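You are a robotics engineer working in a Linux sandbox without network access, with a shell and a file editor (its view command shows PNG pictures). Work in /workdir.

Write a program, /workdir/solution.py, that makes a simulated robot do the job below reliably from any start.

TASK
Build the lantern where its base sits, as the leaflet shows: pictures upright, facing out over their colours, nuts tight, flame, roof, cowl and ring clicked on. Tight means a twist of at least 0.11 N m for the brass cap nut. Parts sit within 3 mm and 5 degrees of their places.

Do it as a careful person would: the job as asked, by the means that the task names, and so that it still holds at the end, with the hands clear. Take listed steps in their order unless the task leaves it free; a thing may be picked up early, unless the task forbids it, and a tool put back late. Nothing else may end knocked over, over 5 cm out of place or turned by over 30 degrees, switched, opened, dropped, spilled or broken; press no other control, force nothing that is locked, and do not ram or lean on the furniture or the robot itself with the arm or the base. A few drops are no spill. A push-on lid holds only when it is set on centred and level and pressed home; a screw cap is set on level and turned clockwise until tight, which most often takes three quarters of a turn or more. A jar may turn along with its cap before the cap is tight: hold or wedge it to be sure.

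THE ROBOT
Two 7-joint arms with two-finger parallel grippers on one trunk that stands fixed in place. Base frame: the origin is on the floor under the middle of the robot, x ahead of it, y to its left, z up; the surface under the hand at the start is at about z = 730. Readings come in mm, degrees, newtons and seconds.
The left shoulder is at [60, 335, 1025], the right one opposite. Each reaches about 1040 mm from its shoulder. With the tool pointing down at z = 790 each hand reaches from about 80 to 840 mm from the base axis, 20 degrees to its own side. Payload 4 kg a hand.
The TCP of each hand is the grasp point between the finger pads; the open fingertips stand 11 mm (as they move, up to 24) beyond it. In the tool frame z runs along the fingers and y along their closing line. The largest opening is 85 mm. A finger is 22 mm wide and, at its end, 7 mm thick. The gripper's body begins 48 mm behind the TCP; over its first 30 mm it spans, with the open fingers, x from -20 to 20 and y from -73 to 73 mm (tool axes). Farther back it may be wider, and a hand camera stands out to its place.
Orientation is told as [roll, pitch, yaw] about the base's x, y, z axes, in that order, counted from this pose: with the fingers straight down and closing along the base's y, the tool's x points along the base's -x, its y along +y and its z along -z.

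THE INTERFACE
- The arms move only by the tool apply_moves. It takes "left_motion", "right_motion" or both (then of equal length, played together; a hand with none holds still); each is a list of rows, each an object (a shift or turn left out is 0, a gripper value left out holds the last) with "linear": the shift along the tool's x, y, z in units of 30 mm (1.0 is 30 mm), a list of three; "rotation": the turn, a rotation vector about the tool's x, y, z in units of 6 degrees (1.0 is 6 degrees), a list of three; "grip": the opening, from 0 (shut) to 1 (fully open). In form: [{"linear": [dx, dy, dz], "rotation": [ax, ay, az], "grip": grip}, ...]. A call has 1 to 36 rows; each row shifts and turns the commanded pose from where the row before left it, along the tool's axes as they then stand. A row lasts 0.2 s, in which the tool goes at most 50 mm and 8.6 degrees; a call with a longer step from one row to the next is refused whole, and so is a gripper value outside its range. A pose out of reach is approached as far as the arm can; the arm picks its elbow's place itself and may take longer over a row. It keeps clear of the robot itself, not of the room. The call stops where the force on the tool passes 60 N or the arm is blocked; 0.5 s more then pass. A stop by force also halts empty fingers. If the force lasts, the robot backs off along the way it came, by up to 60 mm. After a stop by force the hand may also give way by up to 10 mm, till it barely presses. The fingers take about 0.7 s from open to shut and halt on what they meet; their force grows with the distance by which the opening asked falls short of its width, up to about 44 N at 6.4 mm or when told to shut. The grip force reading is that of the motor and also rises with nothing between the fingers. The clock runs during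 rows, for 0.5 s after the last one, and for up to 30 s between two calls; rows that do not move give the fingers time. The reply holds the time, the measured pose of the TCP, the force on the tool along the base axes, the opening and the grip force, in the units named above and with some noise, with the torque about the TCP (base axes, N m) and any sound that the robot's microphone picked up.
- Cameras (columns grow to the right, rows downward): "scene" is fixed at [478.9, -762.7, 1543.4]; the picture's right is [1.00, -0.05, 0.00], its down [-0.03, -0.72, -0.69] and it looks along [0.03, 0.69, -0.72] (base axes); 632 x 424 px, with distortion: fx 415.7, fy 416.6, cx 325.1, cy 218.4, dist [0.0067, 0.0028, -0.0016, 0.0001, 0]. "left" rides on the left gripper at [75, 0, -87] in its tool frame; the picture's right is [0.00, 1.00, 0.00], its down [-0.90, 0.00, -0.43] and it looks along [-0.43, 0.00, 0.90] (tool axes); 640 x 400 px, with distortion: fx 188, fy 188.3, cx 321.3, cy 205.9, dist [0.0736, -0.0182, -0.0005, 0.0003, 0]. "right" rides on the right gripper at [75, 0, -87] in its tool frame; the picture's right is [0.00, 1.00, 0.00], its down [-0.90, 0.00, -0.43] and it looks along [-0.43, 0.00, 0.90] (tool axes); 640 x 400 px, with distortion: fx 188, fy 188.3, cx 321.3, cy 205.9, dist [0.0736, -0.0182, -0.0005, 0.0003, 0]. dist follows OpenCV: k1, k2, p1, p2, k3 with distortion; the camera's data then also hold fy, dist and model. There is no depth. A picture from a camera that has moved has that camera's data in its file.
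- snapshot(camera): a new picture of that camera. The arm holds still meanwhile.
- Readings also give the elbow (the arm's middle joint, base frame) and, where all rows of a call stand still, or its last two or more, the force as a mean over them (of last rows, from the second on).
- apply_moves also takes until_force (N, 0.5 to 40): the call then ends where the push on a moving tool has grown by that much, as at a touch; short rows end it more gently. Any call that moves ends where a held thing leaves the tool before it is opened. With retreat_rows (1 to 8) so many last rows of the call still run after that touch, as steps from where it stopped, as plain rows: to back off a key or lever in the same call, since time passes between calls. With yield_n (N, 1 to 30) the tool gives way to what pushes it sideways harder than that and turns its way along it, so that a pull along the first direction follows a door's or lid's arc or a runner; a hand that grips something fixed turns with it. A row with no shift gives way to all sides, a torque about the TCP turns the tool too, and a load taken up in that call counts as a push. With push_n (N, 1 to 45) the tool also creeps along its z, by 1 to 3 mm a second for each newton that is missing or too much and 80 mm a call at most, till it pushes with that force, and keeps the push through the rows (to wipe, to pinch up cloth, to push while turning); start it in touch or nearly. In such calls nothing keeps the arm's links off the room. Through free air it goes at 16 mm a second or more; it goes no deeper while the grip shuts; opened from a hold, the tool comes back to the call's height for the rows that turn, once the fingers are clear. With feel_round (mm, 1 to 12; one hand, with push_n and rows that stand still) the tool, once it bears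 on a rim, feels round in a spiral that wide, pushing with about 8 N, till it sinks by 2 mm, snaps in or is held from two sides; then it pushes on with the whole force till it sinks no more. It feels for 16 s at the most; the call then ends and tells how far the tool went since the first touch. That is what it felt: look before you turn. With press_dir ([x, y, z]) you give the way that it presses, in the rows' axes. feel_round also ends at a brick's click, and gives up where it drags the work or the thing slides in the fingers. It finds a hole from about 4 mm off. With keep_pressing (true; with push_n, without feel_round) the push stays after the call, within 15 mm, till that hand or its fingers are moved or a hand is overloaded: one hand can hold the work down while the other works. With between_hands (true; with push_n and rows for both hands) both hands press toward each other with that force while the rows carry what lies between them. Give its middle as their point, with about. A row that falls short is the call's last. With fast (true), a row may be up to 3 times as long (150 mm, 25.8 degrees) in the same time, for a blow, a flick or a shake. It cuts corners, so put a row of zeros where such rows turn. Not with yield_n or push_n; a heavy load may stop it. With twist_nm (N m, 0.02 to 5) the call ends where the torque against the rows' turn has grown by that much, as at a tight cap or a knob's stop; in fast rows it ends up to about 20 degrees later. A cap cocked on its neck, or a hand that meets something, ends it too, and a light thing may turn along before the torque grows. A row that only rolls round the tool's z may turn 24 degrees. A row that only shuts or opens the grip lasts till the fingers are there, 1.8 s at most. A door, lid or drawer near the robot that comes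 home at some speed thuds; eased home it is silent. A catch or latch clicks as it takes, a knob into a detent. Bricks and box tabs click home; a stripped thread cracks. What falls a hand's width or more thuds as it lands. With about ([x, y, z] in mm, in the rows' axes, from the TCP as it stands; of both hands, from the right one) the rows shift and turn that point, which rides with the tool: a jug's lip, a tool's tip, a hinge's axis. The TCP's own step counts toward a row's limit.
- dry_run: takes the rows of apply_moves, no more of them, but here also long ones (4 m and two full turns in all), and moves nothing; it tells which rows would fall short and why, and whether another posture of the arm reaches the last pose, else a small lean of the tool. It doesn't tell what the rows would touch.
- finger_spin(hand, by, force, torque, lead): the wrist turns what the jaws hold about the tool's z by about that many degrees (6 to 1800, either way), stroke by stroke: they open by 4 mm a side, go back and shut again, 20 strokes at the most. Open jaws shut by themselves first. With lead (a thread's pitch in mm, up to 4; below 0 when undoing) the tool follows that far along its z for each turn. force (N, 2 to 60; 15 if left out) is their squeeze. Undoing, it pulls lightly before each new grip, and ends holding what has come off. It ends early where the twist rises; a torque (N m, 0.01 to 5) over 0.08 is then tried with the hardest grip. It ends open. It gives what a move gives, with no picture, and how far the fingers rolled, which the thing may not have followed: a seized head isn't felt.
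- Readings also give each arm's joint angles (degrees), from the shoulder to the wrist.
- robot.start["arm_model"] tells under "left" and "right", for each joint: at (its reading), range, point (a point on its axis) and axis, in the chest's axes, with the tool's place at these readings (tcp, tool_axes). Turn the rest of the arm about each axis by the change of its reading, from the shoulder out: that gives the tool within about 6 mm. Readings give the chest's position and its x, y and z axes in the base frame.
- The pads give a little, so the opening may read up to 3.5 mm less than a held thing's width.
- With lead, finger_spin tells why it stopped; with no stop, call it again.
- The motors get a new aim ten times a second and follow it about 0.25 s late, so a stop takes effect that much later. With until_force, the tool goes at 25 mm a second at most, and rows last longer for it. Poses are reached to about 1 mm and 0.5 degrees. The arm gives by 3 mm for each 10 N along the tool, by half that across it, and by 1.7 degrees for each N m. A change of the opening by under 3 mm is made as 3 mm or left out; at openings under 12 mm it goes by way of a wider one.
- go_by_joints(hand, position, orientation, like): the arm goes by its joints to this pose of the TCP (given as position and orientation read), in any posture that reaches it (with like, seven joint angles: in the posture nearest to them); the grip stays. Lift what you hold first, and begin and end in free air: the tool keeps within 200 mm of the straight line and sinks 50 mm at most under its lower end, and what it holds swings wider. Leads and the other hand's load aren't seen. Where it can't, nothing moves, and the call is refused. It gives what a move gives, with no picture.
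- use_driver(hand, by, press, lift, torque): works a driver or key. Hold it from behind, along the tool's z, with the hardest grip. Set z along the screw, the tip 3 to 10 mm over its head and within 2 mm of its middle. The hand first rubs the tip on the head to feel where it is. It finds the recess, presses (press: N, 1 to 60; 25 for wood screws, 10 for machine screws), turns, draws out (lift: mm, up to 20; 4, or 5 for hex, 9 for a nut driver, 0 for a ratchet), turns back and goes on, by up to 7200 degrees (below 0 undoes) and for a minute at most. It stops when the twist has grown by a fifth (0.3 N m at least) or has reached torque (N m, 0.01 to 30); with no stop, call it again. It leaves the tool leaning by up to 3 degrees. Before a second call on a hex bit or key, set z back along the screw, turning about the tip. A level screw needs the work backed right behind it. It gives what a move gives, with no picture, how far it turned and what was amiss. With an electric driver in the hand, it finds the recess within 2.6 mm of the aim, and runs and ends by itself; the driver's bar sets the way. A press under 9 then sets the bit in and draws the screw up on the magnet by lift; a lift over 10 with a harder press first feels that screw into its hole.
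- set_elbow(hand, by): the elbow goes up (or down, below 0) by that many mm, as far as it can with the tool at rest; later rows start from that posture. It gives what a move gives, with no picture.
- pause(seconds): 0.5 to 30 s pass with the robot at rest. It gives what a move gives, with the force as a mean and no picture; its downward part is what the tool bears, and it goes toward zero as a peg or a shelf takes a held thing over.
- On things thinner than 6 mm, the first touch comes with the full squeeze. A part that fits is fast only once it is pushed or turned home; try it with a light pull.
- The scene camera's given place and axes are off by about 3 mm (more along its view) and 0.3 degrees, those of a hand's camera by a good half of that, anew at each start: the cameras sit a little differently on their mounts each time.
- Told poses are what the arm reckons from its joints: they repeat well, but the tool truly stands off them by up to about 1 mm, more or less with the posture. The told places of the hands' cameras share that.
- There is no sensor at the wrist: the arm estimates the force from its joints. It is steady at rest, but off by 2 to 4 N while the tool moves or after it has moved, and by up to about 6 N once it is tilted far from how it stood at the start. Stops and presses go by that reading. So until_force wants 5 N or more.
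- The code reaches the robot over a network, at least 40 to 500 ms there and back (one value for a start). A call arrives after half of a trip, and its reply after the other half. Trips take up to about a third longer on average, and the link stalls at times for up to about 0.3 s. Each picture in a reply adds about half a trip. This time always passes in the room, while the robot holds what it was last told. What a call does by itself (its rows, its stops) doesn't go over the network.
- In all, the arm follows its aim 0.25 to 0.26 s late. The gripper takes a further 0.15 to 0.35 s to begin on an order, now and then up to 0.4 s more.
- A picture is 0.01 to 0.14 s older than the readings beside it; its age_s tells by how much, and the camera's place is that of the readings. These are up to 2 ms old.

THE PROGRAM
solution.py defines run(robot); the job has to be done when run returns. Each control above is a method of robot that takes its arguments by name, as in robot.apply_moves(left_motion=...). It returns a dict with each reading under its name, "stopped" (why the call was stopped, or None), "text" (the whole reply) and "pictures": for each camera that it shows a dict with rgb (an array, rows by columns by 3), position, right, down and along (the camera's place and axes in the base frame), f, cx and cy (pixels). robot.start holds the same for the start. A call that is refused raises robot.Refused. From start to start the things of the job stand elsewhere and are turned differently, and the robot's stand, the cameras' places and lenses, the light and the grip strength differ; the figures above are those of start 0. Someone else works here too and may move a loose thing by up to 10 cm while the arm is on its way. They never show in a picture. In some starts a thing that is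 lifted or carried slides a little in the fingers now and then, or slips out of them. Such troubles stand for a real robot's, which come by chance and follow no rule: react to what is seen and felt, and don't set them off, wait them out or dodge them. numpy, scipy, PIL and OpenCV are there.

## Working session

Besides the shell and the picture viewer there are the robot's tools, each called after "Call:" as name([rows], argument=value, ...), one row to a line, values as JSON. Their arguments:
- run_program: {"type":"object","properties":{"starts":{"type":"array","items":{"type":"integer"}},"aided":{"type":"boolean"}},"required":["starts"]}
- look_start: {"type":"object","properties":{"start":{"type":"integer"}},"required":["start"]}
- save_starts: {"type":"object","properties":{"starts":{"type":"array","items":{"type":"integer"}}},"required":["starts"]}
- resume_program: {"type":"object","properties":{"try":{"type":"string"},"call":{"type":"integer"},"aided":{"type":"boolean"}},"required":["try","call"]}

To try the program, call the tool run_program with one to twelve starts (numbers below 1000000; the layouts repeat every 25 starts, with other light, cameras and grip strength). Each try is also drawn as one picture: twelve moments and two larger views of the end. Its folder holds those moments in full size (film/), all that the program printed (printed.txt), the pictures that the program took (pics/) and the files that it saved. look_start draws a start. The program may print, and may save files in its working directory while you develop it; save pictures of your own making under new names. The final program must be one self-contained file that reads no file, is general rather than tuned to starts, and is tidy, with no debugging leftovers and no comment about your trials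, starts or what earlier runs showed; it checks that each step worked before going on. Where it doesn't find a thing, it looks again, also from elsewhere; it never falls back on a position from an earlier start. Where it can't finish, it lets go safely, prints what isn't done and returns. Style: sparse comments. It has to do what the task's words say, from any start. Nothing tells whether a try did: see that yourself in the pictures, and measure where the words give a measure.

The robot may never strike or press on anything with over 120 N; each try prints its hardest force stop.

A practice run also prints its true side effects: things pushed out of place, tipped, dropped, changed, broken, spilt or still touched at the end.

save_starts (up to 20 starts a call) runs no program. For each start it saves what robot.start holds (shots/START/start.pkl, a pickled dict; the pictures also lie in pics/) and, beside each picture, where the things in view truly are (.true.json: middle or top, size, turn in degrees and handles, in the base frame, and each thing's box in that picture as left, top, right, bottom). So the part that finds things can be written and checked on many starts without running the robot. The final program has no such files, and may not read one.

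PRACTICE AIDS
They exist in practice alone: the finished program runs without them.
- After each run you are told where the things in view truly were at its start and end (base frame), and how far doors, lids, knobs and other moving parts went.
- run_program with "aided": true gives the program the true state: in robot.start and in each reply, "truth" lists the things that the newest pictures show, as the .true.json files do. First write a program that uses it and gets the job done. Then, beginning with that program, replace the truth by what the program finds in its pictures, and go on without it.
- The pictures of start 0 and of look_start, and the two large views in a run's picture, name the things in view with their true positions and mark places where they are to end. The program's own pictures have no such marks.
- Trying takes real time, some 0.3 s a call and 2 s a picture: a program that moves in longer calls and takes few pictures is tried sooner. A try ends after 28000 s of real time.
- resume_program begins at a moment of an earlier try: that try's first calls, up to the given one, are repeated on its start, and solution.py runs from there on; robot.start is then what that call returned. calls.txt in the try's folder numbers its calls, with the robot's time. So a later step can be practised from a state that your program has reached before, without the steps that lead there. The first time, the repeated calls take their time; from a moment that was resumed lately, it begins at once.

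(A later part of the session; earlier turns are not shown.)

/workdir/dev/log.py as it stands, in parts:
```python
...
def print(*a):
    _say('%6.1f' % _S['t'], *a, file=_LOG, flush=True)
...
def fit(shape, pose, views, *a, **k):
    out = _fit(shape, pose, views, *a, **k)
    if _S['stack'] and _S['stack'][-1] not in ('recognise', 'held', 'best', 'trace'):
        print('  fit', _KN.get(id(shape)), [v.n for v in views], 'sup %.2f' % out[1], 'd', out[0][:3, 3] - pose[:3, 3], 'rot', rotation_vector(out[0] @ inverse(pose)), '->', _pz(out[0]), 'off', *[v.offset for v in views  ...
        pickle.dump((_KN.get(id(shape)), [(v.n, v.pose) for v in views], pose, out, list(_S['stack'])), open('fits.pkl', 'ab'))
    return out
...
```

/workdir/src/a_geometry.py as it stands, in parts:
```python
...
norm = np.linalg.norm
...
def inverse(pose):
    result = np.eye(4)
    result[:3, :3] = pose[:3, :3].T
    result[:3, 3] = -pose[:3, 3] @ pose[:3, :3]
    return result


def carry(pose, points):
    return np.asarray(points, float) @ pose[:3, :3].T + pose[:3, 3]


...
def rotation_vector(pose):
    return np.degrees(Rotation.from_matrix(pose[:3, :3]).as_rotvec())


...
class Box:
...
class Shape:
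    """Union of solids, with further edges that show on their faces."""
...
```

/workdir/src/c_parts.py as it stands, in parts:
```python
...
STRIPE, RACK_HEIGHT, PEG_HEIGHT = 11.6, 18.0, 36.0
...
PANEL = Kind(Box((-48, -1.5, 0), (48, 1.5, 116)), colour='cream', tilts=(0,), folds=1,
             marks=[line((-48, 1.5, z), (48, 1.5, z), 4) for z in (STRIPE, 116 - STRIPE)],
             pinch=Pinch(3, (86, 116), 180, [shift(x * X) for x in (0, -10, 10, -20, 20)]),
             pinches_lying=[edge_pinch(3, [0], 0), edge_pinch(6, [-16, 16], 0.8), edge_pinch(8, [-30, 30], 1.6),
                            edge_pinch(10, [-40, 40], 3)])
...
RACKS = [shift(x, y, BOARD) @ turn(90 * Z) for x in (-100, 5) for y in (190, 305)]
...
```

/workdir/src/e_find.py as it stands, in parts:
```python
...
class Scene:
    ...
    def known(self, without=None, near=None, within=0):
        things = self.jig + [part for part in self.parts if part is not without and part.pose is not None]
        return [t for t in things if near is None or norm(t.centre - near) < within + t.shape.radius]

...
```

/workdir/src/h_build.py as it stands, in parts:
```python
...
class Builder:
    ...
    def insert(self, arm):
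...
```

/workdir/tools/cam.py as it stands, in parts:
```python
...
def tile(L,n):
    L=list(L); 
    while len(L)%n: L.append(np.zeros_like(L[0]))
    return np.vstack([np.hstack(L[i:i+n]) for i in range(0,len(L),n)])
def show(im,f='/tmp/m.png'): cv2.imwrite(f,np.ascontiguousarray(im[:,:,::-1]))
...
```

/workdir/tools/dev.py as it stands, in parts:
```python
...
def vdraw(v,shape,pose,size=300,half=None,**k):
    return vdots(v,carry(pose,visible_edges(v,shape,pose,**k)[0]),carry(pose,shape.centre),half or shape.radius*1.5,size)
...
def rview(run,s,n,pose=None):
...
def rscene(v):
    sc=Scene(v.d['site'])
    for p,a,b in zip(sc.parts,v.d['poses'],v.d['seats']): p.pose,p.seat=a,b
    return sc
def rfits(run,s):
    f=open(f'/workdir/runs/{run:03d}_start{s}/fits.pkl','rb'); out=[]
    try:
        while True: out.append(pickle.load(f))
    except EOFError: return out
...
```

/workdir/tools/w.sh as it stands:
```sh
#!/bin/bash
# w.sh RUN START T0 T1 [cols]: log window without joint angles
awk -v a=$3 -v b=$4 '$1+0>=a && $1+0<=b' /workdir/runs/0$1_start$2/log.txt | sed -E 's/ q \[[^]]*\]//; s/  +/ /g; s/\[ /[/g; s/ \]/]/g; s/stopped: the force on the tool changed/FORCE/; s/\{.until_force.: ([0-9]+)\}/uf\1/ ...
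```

View /tmp/m.png

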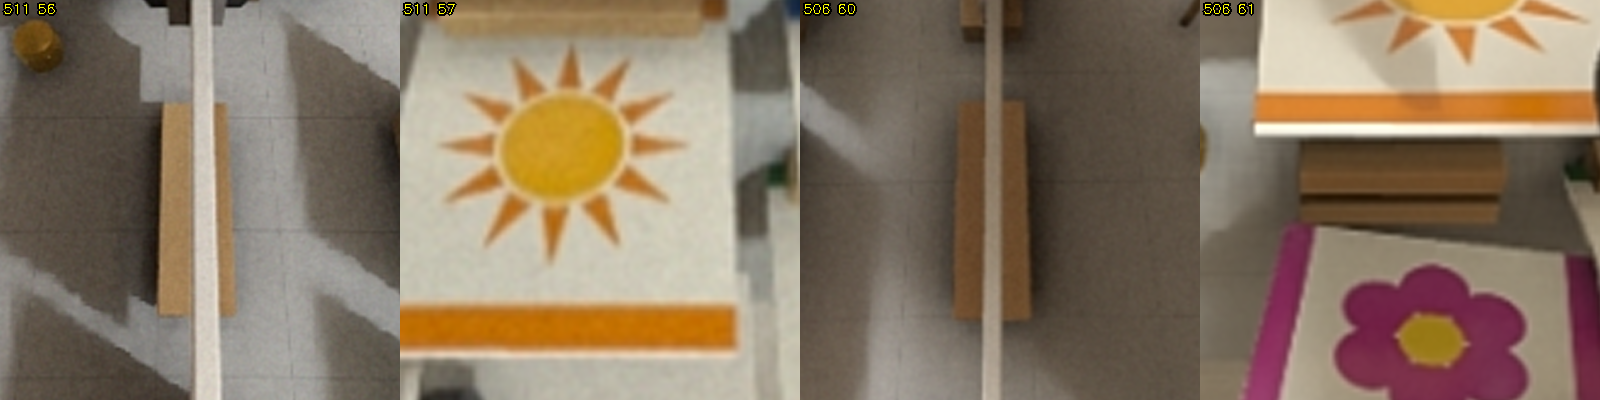

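```bash
cd /workdir && cat > /tmp/t.py <<'E'
import sys; sys.path.insert(0,'/workdir/tools')
from dev import *
RACK=Shape(*(Box((-40, 2.5 * side, 0), (40, 14 * side, RACK_HEIGHT)) for side in (-1, 1)))
L=[]
for s in 500,502,503,505,506,508,511:
    n=0;last=-9
    for name,vs,guess,out,stack in rfits(22,s):
        if name=='PANEL' and stack[-3:]==['put_down','insert','sight']:
            new=vs[0][0]-last>3; last=vs[0][0]
            if not new: continue
            V=[rview(22,s,k,p) for k,p in vs]; sc=rscene(V[0])
            rack=min(sc.site@RACKS,key=lambda r:norm((r[:3,3]-carry(out[0],PANEL.centre))[:2]))
            part=[sc.parts[a[2]] for a in V[0].d['arms'] if a[2]][0]
            others=[t for t in sc.known(None,rack[:3,3],200) if norm(t.centre-rack[:3,3])>12]
            p=rack
            for reach in 6,2.5: p,sup=fit(RACK,p,V,(3,3,.4,.3,.3,1),reach,others=others)
            t=[t for t in V[0].truth or [] if part.name in t['name']]
            print(s,vs[0][0],len(V),'sup %.2f'%sup,p[:3,3]-rack[:3,3],rotation_vector(p@inverse(rack)),'true-est panel',t and t[0]['centre']-carry(out[0],PANEL.centre), 'rack',rack[:3,3])
            if len(L)<8 and n==0: L.append(vdraw(V[0],RACK,p,400,others=others)); n+=1
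show(tile(L,4))
E
OMP_NUM_THREADS=1 python /tmp/t.py
```

```text
500 56 2 sup 0.67 [0.27 0.86 1.3 ] [ 0.02 -0.03 -0.32] true-est panel [-0.85  0.31  0.13] rack [665.31 164.63 738.62]
500 64 2 sup 0.38 [-0.11 -0.66 -0.07] [-0.05  0.03  0.15] true-est panel [-0.25  4.84 -6.3 ] rack [665.31 164.63 738.62]
502 56 2 sup 0.46 [-0.03 -1.11  0.17] [-0.02 -0.08  0.18] true-est panel [ 0.33 -0.86  1.4 ] rack [665.31 215.13 738.41]
502 72 2 sup 0.67 [-0.1   0.09  0.96] [-0.13  0.12 -0.  ] true-est panel [ 0.04 -0.07  0.57] rack [560.28 330.11 738.41]
502 80 2 sup 0.63 [ 0.09 -0.13  0.72] [0.1  0.04 0.21] true-est panel [ 0.75 -0.83  0.15] rack [560.28 330.11 738.41]
502 104 2 sup 0.44 [ 0.51 -0.17  1.03] [0.18 0.13 0.11] true-est panel [ 0.52 -0.48  0.  ] rack [560.31 215.11 738.41]
502 114 2 sup 0.56 [-0.57  0.05  1.05] [0.18 0.04 0.52] true-est panel [ 0.17 -0.77  0.61] rack [560.28 330.11 738.41]
503 56 2 sup 0.57 [1.   1.1  1.25] [-0.09  0.06 -0.45] true-est panel [-0.26  0.86 -1.14] rack [665.24 164.29 738.28]
503 64 2 sup 0.56 [0.61 1.05 0.24] [-0.12  0.02 -0.17] true-est panel [-0.57  0.02  0.43] rack [665.24 164.29 738.28]
503 72 2 sup 0.57 [ 1.33 -0.4   0.54] [-0.11 -0.07 -0.38] true-est panel [-0.18  1.03 -0.57] rack [665.24 164.29 738.28]
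505 64 2 sup 0.30 [-0.75  0.49 -0.01] [0.04 0.04 0.9 ] true-est panel [-0.02 -1.4  -3.24] rack [664.97 214.24 738.33]
505 96 2 sup 0.39 [-0.06  1.68  0.07] [-0.02  0.02 -1.18] true-est panel [ 0.2   1.71 -2.34] rack [664.97 214.24 738.33]
506 60 2 sup 0.43 [-3.12  0.38  0.95] [0.03 0.02 0.39] true-est panel [ 0.51  0.67 -1.82] rack [665.2  164.13 738.76]
508 64 2 sup 0.23 [-0.63  2.46 -0.09] [-0.02 -0.   -1.96] true-est panel [ 0.12 -0.78  0.95] rack [664.82 114.43 738.16]
508 80 2 sup 0.32 [ 0.27  2.15 -0.01] [ 0.01 -0.01 -0.63] true-est panel [  4.15   0.09 -55.7 ] rack [664.82 114.43 738.16]
508 106 2 sup 0.12 [ 0.51 -0.71  0.26] [-0.01  0.03  0.24] true-est panel [-0.24  0.72  1.63] rack [559.83 229.44 738.16]
511 56 2 sup 0.43 [ 0.09 -1.35 -0.01] [0.   0.04 0.16] true-est panel [-0.98  0.03 -1.59] rack [666.71 165.4  739.65]
511 92 2 sup 0.67 [0.13 0.18 0.44] [ 0.11 -0.04  0.22] true-est panel [-1.18 -3.29  4.65] rack [666.71 165.4  739.65]
511 100 2 sup 0.53 [ 0.98 -1.1   0.01] [-0.02 -0.    0.48] true-est panel [-0.02 20.01 16.79] rack [666.71 165.4  739.65]
```

View /tmp/m.png

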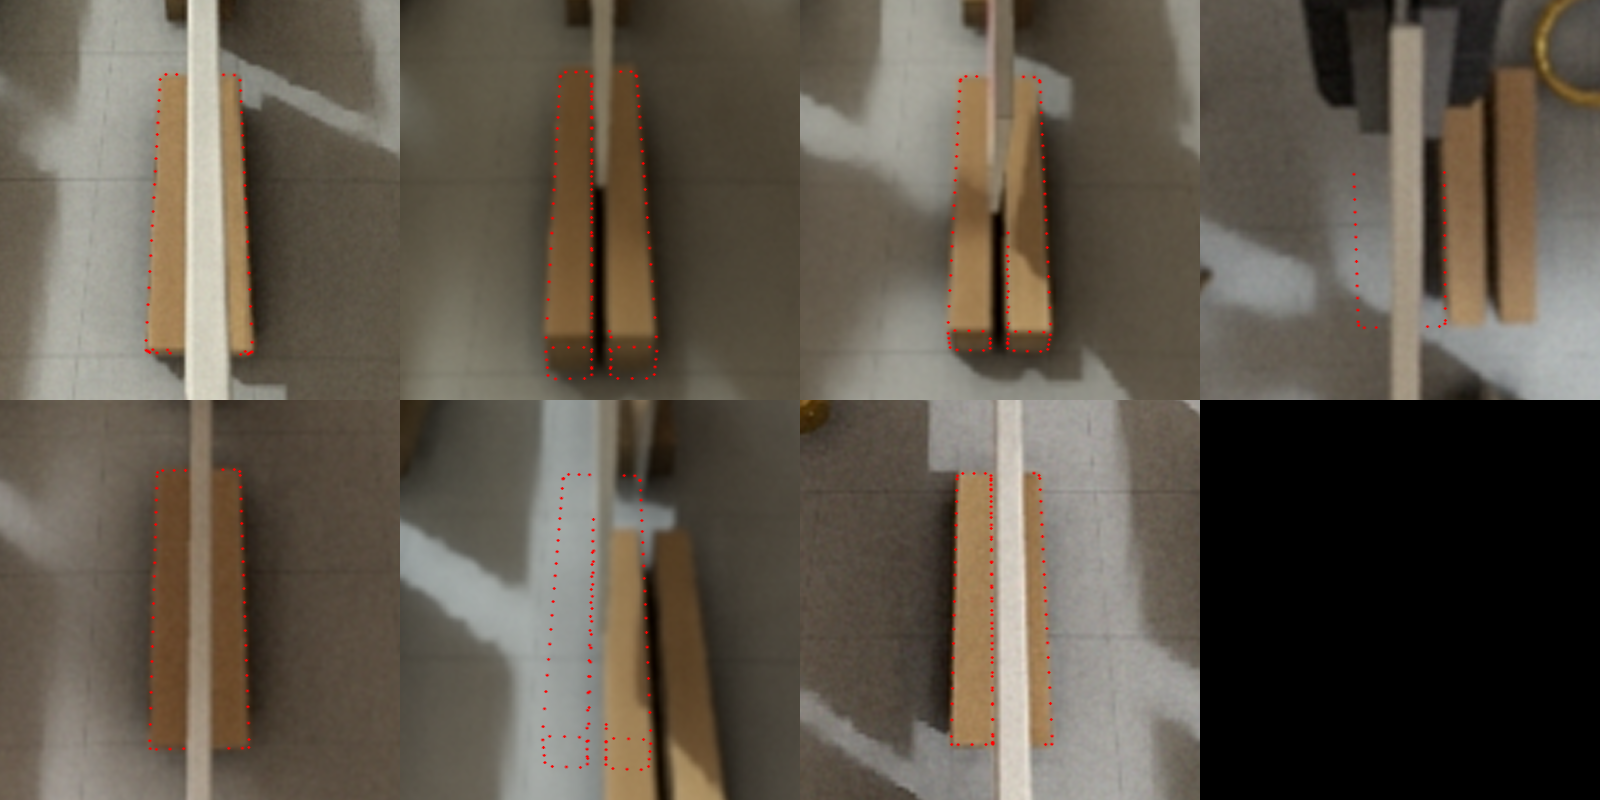

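```bash
cd /workdir && cat > /tmp/t.py <<'E'
import sys; sys.path.insert(0,'/workdir/tools')
from dev import *
C=[]
for s in 500,502,503,506,511:
    last=-9
    for name,vs,guess,out,stack in rfits(22,s):
        if name=='PANEL' and stack[-3:]==['put_down','insert','sight']:
            new=vs[0][0]-last>3; last=vs[0][0]
            if not new: continue
            V=[rview(22,s,k,p) for k,p in vs]; sc=rscene(V[0])
            rack=min(sc.site@RACKS,key=lambda r:norm((r[:3,3]-carry(out[0],PANEL.centre))[:2]))
            others=[t for t in sc.known(None,rack[:3,3],200) if norm(t.centre-rack[:3,3])>12]
            C.append((s,V,rack,others))
for l,i,o,h in (40,2.5,14,18),(40,2.5,14,20),(40,2,14,20),(40,2.2,14.2,20),(40,2.4,14.4,20),(40,1.8,13.8,20),(40,2.2,14.2,22):
    R=Shape(*(Box((-l, i * side, 0), (l, o * side, h)) for side in (-1, 1))); S=[];D=[]
    for s,V,rack,others in C:
        p=rack
        for reach in 6,2.5: p,sup=fit(R,p,V,(3,3,.4,.3,.3,1),reach,others=others)
        S.append(sup); D.append(p[:3,3]-rack[:3,3])
    print(l,i,o,h,'%.3f'%np.mean(S),np.mean(D,0),np.array(D)[:,0].round(1))
E
OMP_NUM_THREADS=1 python /tmp/t.py; tools/w.sh 22 500 690 760 200 | grep -v "r insert 2\|l insert 2" | head -40;  tools/w.sh 22 502 620 692 230 | grep -v "r insert 2\|l insert 2" | head -30
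```

```text
40 2.5 14 18 0.541 [ 0.08 -0.09  0.61] [ 0.3 -0.1 -0.  -0.1  0.1  0.5 -0.6  1.   0.6  1.3 -3.1  0.1  0.1  1. ]
40 2.5 14 20 0.557 [-0.09 -0.01 -0.04] [ 0.2 -0.  -0.  -0.3 -0.3  0.1 -0.6  0.8  0.6  0.1 -3.1  0.1  0.1  1. ]
40 2 14 20 0.569 [-0.16 -0.01 -0.06] [ 0.2 -0.3 -0.1 -0.2 -0.3  0.2 -0.4  0.8  0.6 -0.2 -3.1  0.1  0.   0.4]
40 2.2 14.2 20 0.550 [-0.12 -0.01 -0.13] [ 0.2 -0.1 -0.  -0.1 -0.2  0.4 -0.4  0.9  0.5 -0.3 -3.1 -0.   0.1  0.6]
40 2.4 14.4 20 0.522 [-0.04 -0.04 -0.15] [ 0.1  0.2  0.  -0.1 -0.1  0.5 -0.2  0.9  0.4  0.1 -2.9 -0.3  0.1  0.8]
40 1.8 13.8 20 0.558 [-0.17 -0.01  0.02] [ 0.2 -0.2 -0.2 -0.2 -0.5 -0.1 -0.2  0.8  0.6  0.3 -3.1 -0.1 -0.   0.2]
40 2.2 14.2 22 0.506 [-0.46 -0.02 -0.66] [-0.   0.1  0.  -0.7 -1.5 -0.3 -0.7  0.5  0.4 -1.1 -3.2 -0.2 -0.2  0.6]
 692.0 r move 27 [664.7 112.4 844.6] [0.1 26.5 -90.9] F [-1.2 2.1 -0.1] g 21.2 0.2
 692.0 fit PANEL [63] sup 0.78 d [-1. -0.3 -0.] rot [-0. 0.4 -0.] -> [665.1 222.1 787.7] t89.8@-90 off
 693.8 r pick 2 [663.4 111.7 828.1] [-0.2 26.9 -91.] F [-2.7 1.2 0.9] g 21.2 0.1
 695.6 r pick 5 uf7 [663.7 113.8 804.7] [-0.3 26.9 -90.6] F [-3. 2.2 -1.5] g 21.2 0.1
 696.9 r pick 2 [665.1 113.5 802.9] [-0.3 26.9 -90.6] F [-2.9 2. -1.] g 21.2 0.1
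 698.1 r pick 2 [665. 113.5 801.9] [-0.3 26.9 -90.6] F [-2.5 2.3 -0.3] g 21.2 0.0
 699.4 r pick 2 [664.4 112.6 801.] [-0.3 26.9 -90.6] F [-1.8 2.4 -0.1] g 21.2 0.1
 701.4 r pick 1 [664.7 112.6 801.1] [-0.2 26.9 -90.6] F [-0.9 2. 0.1] g 2.9 40.6
 703.2 r lift 5 [665. 113.1 846.1] [-0.3 26.9 -90.6] F [-1.8 0.3 -1.3] g 2.9 40.2
 703.2 PICKED flower panel right cost 2.5 width 3 open 21 lean 27->63 TRUE-est [-0.3 0.4 -1.] tilt 90/89.9 yaw -173.0
 710.9 r move 32 [665.7 151.2 896.1] [-0.5 -62.8 90.8] F [-1.4 0.3 1.3] g 2.9 41.2
 716.5 l post_helper 21 [665.4 252.1 850.6] [-0.2 20.1 90.1] F [-1.2 1. -0.5] g 85.2 0.0
 717.5 r sight 1 [665.7 151.4 896.4] [-0.6 -62.8 90.9] F [-0.9 0.5 -0.1] g 2.9 40.5
 717.5 held PANEL [64, 65] sup 0.64 d [0.3 -10.1 6.8] rot [-6. 0.1 -0.4] off [0. 0. 0.] [0. -0.3 0.2] cpu 1
 717.5 SIGHT flower panel part [666.4 153.9 793.6] t6.2@92 seat [665.3 164.6 738.6] t0.0@0 yaw -90.0/-89.9 TRUE-est [-0.2 4.8 -6.3] tilt 0/6.2 yaw 90.0
 722.2 r insert 7 uf7 [665.1 151.6 865.7] [1.1 -69. 88.9] F [-2. 1.4 0.1] g 2.9 40.3
 729.3 r lower 27 uf7 [665.8 151.3 851.2] [1.3 -68.9 88.8] F [-2.9 -0.7 1.6] g 2.9 40.2 stopped in row 13 (right hand): the force on the tool changed by as much as was asked; the commanded pose now li
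 731.4 r lower 19 uf7 [665.6 151.5 851.1] [1.1 -68.8 89.3] F [-2.6 0.5 2.1] g 2.9 40.2 stopped in row 6 (right hand): the force on the tool changed by as much as was asked; the commanded pose now lies
 731.4 LOWERED flower panel proud 10.5 TRUE-est [-0.6 6.1 -5.2] tilt 6/0.6 yaw 90.0
 732.4 r sight 1 [665.7 151.3 851.2] [0.2 -69.1 90.1] F [-2.6 -0.2 1.7] g 2.9 40.5
 732.4 held PANEL [66, 67] sup 0.67 d [-0.1 10.6 4.2] rot [5.1 -0.1 -0.] off [0. 0. 0.] [0. 0. 0.] cpu 2
 732.4 SIGHT flower panel part [665.7 175.7 753.6] t5.2@-89 seat [665.3 164.6 738.6] t0.0@0 yaw -90.1/-89.9 TRUE-est [0.2 0.6 -9.3] tilt 6/5.2 yaw 90.0
 737.3 r lower 23 uf7 [665.7 151.5 851.2] [0.2 -69. 90.1] F [-2.7 -0.3 2.4] g 2.9 40.5 stopped in row 6 (right hand): the force on the tool changed by as much as was asked; the commanded pose now lies
 737.3 LOWERED flower panel proud 14.9 TRUE-est [0.2 0.4 -9.3] tilt 6/5.1 yaw 90.0
 738.7 r insert 3 uf12 [665.9 150.9 861.1] [0.1 -69.1 90.2] F [-1. -0.4 -1.1] g 2.9 40.3
 739.8 r sight 1 [665.9 151.1 860.8] [0.1 -69.1 90.2] F [-0.7 -0.3 -0.8] g 2.9 40.7
 739.8 held PANEL [68, 69] sup 0.69 d [-0.2 -0.3 -0.] rot [0. 0. -0.1] off [0. 0. 0.] [0. -0.3 0.3] cpu 2
 739.8 SIGHT flower panel part [665.7 175.2 763.2] t5.3@-89 seat [665.3 164.6 738.6] t0.0@0 yaw -90.2/-89.9 TRUE-est [0.2 0.2 -9.9] tilt 6/5.3 yaw 90.0
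 743.5 r insert 1 uf7 [665. 149.5 862.5] [-0.2 -63.6 90.5] F [-1.7 0.8 -0.5] g 2.9 40.3
 751.0 r lower 27 uf7 [665.4 150.8 848.6] [-0.1 -63.3 90.4] F [-3. 0.6 0.6] g 2.9 40.5 stopped in row 15 (right hand): the force on the tool changed by as much as was asked; the commanded pose now lie
 752.9 r lower 19 uf7 [665.4 150.9 848.8] [-0.1 -63.7 90.3] F [-2.6 0.1 0.4] g 2.9 40.8 stopped in row 5 (right hand): the force on the tool changed by as much as was asked; the commanded pose now lie
 752.9 LOWERED flower panel proud 10.7 TRUE-est [0.6 -0.8 -10.3] tilt 1/0.1 yaw 90.0
 753.9 r sight 1 [665.4 150.9 848.8] [-0.1 -63.7 90.3] F [-2.8 0.1 -0.5] g 2.9 40.1
 753.9 held PANEL [70, 71] sup 0.64 d [0.5 -0.4 0.] rot [-0. -0. -0.] off [0. 0. 0.] [0. 0. 0.] cpu 2
 753.9 SIGHT flower panel part [665.9 165.2 749.3] t0.2@105 seat [665.3 164.6 738.6] t0.0@0 yaw -90.3/-89.9 TRUE-est [0.1 -0.4 -10.3] tilt 1/0.2 yaw 90.0
 758.5 r lower 20 uf7 [665.4 150.8 848.8] [-0.1 -63.7 90.3] F [-2.4 0.4 1.] g 2.9 40.8 stopped in row 6 (right hand): the force on the tool changed by as much as was asked; the commanded pose now lies
 758.5 LOWERED flower panel proud 10.7 TRUE-est [0.1 -0.3 -10.3] tilt 1/0.2 yaw 90.0
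 759.9 r insert 3 uf12 [665.4 150.7 862.7] [-0.1 -63.8 90.8] F [-2.6 -0.5 -2.2] g 2.9 41.1
 620.3 r pick 1 [659.3 -15.9 794.9] [-46.3 -1.4 -155.4] F [-4.2 -5.4 3.7] g 10.1 40.6
 624.5 r lift 17 [671.7 -44. 914.6] [-45.4 -1.7 -156.2] F [-0.7 -3.7 0.1] g 2.9 36.0
 624.5 PICKED flower panel right cost 9.2 width 10 open 18 lean 46->50 TRUE-est [-14.7 1.8 -6.1] tilt 48/52.8 yaw -168.0
 631.0 r move 26 [665.3 209.7 914.6] [-0.3 -33. 90.] F [-0.2 -0.3 0.6] g 2.9 35.4
 636.6 l post_helper 21 [665.8 304.5 850.3] [0.1 20.1 90.2] F [-0.6 -1. -1.9] g 84.7 0.1
 637.6 r sight 1 [665.4 209.7 915.3] [-0.3 -33. 90.] F [-0.5 -0.9 1.3] g 2.9 35.5
 638.6 r sight 1 [665.4 209.7 915.3] [-0.3 -33. 90.] F [-0.6 -0.7 1.3] g 2.9 35.7
 638.6 held PANEL [56, 57] sup 0.73 d [0.1 34.5 -0.9] rot [17. -0.1 -0.2] off [0. 0. 0.] [0. -0.3 0.2] cpu 2
 638.6 SIGHT flower panel part [666. 250.8 785.1] t17.0@-91 seat [665.3 215.1 738.4] t0.0@0 yaw -90.4/-90.0 TRUE-est [0.3 -0.9 1.4] tilt 17/17.0 yaw 90.0
 643.0 r insert 4 uf7 [664.1 209.5 911.1] [-0.3 -28.8 90.] F [-0.2 -0.8 1.5] g 2.9 35.5 right hand out of reach, approached as far as the arm can: row 2 (row 2: joint 4 at its end (1 is at the shoulder); short by 4.0 mm and 5.0 de
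 643.0 Trouble: the right arm was held up.
 648.4 l move 21 [446.8 524.6 999.7] [0.1 0.1 -179.9] F [-0.4 -0.5 -0.9] g 84.7 0.0
 655.4 r lift 5 [664.6 209.7 956.9] [-3.7 -31.2 90.2] F [-1.7 -3. 0.7] g 3.1 35.7
 657.9 r move 6 [665.6 214. 923.9] [-9.6 -23.7 90.8] F [0. -2.8 2.1] g 3.1 35.8
 661.8 l post_helper 12 [541.1 311.1 907.1] [0.1 40.1 150.2] F [-2.9 -1.7 -4.3] g 84.7 0.0
 663.5 r sight 1 [664.6 214.3 922.9] [-9.5 -23.7 90.9] F [-0.7 -1. 2.5] g 2.9 35.5
 664.5 r sight 1 [664.9 214.1 922.8] [-9.5 -23.7 90.8] F [-0.4 -1.1 3.] g 2.9 35.1
 664.5 held PANEL [58, 59] sup 0.55 d [1.2 -0.2 1.1] rot [-0.6 -0.5 -0.] off [0. 0. 0.] [0.4 0.2 -0.4] cpu 1
 664.5 SIGHT flower panel part [687.5 233.1 790.5] t11.9@-144 seat [665.3 215.1 738.4] t0.0@0 yaw -92.1/-90.0 TRUE-est [0.2 -1.1 -0.2] tilt 12/11.9 yaw 88.0
 668.4 r insert 5 uf7 [663.6 211.6 914.5] [-6.3 -21.5 90.5] F [-0.4 -1.8 1.7] g 2.9 35.7 right hand out of reach, approached as far as the arm can: row 3 (row 3: joint 4 at its end (1 is at the shoulder); short by 4.0 mm and 2.0 d
 668.4 Trouble: the right arm was held up.
 672.1 l move 12 [447.2 524.2 999.5] [0.1 0.2 180.] F [-0.5 0.2 -0.7] g 84.7 0.1
 674.2 r lift 5 [658.3 212.4 959.] [-9.3 -23.8 90.9] F [-0.9 0.5 0.5] g 2.9 35.6
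 676.4 r move 5 [665.1 213.1 921.6] [-9. -24.2 90.5] F [-0.5 -0.8 1.6] g 2.9 36.0
 680.4 l post_helper 12 [540.3 311.8 906.2] [0. 40. 150.] F [-1.5 -1.5 -2.1] g 84.7 0.1
 681.5 r sight 1 [665.2 213. 921.5] [-9. -24.2 90.4] F [0.6 -0.1 0.5] g 2.9 35.9
 681.5 held PANEL [60, 61] sup 0.59 d [-0.9 -0.2 -0.1] rot [-0.1 0.4 -0.] off [0. 0. 0.] [0.4 0.2 -0.4] cpu 1
 681.5 SIGHT flower panel part [685.9 232.9 789.1] t11.4@-141 seat [665.3 215.1 738.4] t0.0@0 yaw -92.4/-90.0 TRUE-est [-0. -1.6 0.1] tilt 11/11.4 yaw 88.0
 685.4 r insert 5 uf7 [664.4 211.1 913.1] [-6. -21.6 90.2] F [1.1 -0.5 0.7] g 2.9 35.5 right hand out of reach, approached as far as the arm can: row 3 (row 3: joint 4 at its end (1 is at the shoulder); short by 3.0 mm and 2.0 deg
 689.1 Trouble: the right arm was held up.
```

```bash
cd /workdir && cat tools/slips.py | head -30; for r in 18 21; do python tools/slips.py $r | cut -c1-170; done; grep -h "GAVE UP" runs/018_*/log.txt runs/021_*/log.txt | cut -c1-100
```

```text
import re,glob,sys,numpy as np
for run in sys.argv[1:]:
  for f in sorted(glob.glob(f'/workdir/runs/0{run}_start*/log.txt')):
    grip=None
    for l in open(f):
        m=re.match(r' *([\d.]+) +[lr] (\w+) (\w+) (\{.*?\})? *\[(.*?)\]',l)
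        if m:
            last=(float(m[1]),m[2],np.array(m[5].split(),float),'left the tool' in l)
            if m[2]=='pick': grip=last
        if 'slipped out' in l: print(f.split('start')[1].split('/')[0],int(last[0]),l.split('the ')[1].split(' slipped')[0],'in',last[1],'after %.0fs'%(last[0]-grip[0]),np.round(last[2]-grip[2]),last[3])
300 384 battery in lift after 2s [ 0.  0. 46.] True
300 847 post in lift after 2s [ 0.  0. 46.] True
300 2318 cap nut in lift after 2s [ 0.  0. 45.] True
301 1485 post in move after 4s [-44. -80. 187.] True
301 1544 post in lift after 2s [-1. -0. 44.] True
311 355 battery in lift after 2s [ 0.  1. 46.] True
320 2152 roof in move after 3s [ -1.  -0. 141.] True
321 616 post in move after 4s [ -24. -121.  186.] True
324 2475 ring in move after 3s [ -1.   1. 178.] True
403 227 cap nut in lift after 2s [-0.  1. 45.] True
403 994 post in move after 5s [ -41. -144.  186.] True
404 2120 cap nut in lift after 1s [ 1. -0. 44.] True
404 2164 cap nut in lift after 2s [-0.  0. 45.] True
406 2560 ring in lift after 2s [-0.  0. 45.] True
409 381 battery in lift after 2s [ 0.  0. 42.] True
412 2018 cap nut in move after 7s [48. -6. 45.] True
412 2111 cap nut in move after 4s [  2.  10. 185.] True
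2269.9 GAVE UP cap nut the cap nut could not be fitted
1844.6 GAVE UP flower panel the flower panel is nowhere in sight
2497.7 GAVE UP leaf panel the leaf panel is nowhere in sight
1793.0 GAVE UP cap nut the cap nut could not be fitted
2809.6 GAVE UP top frame the top frame could not be fitted
```

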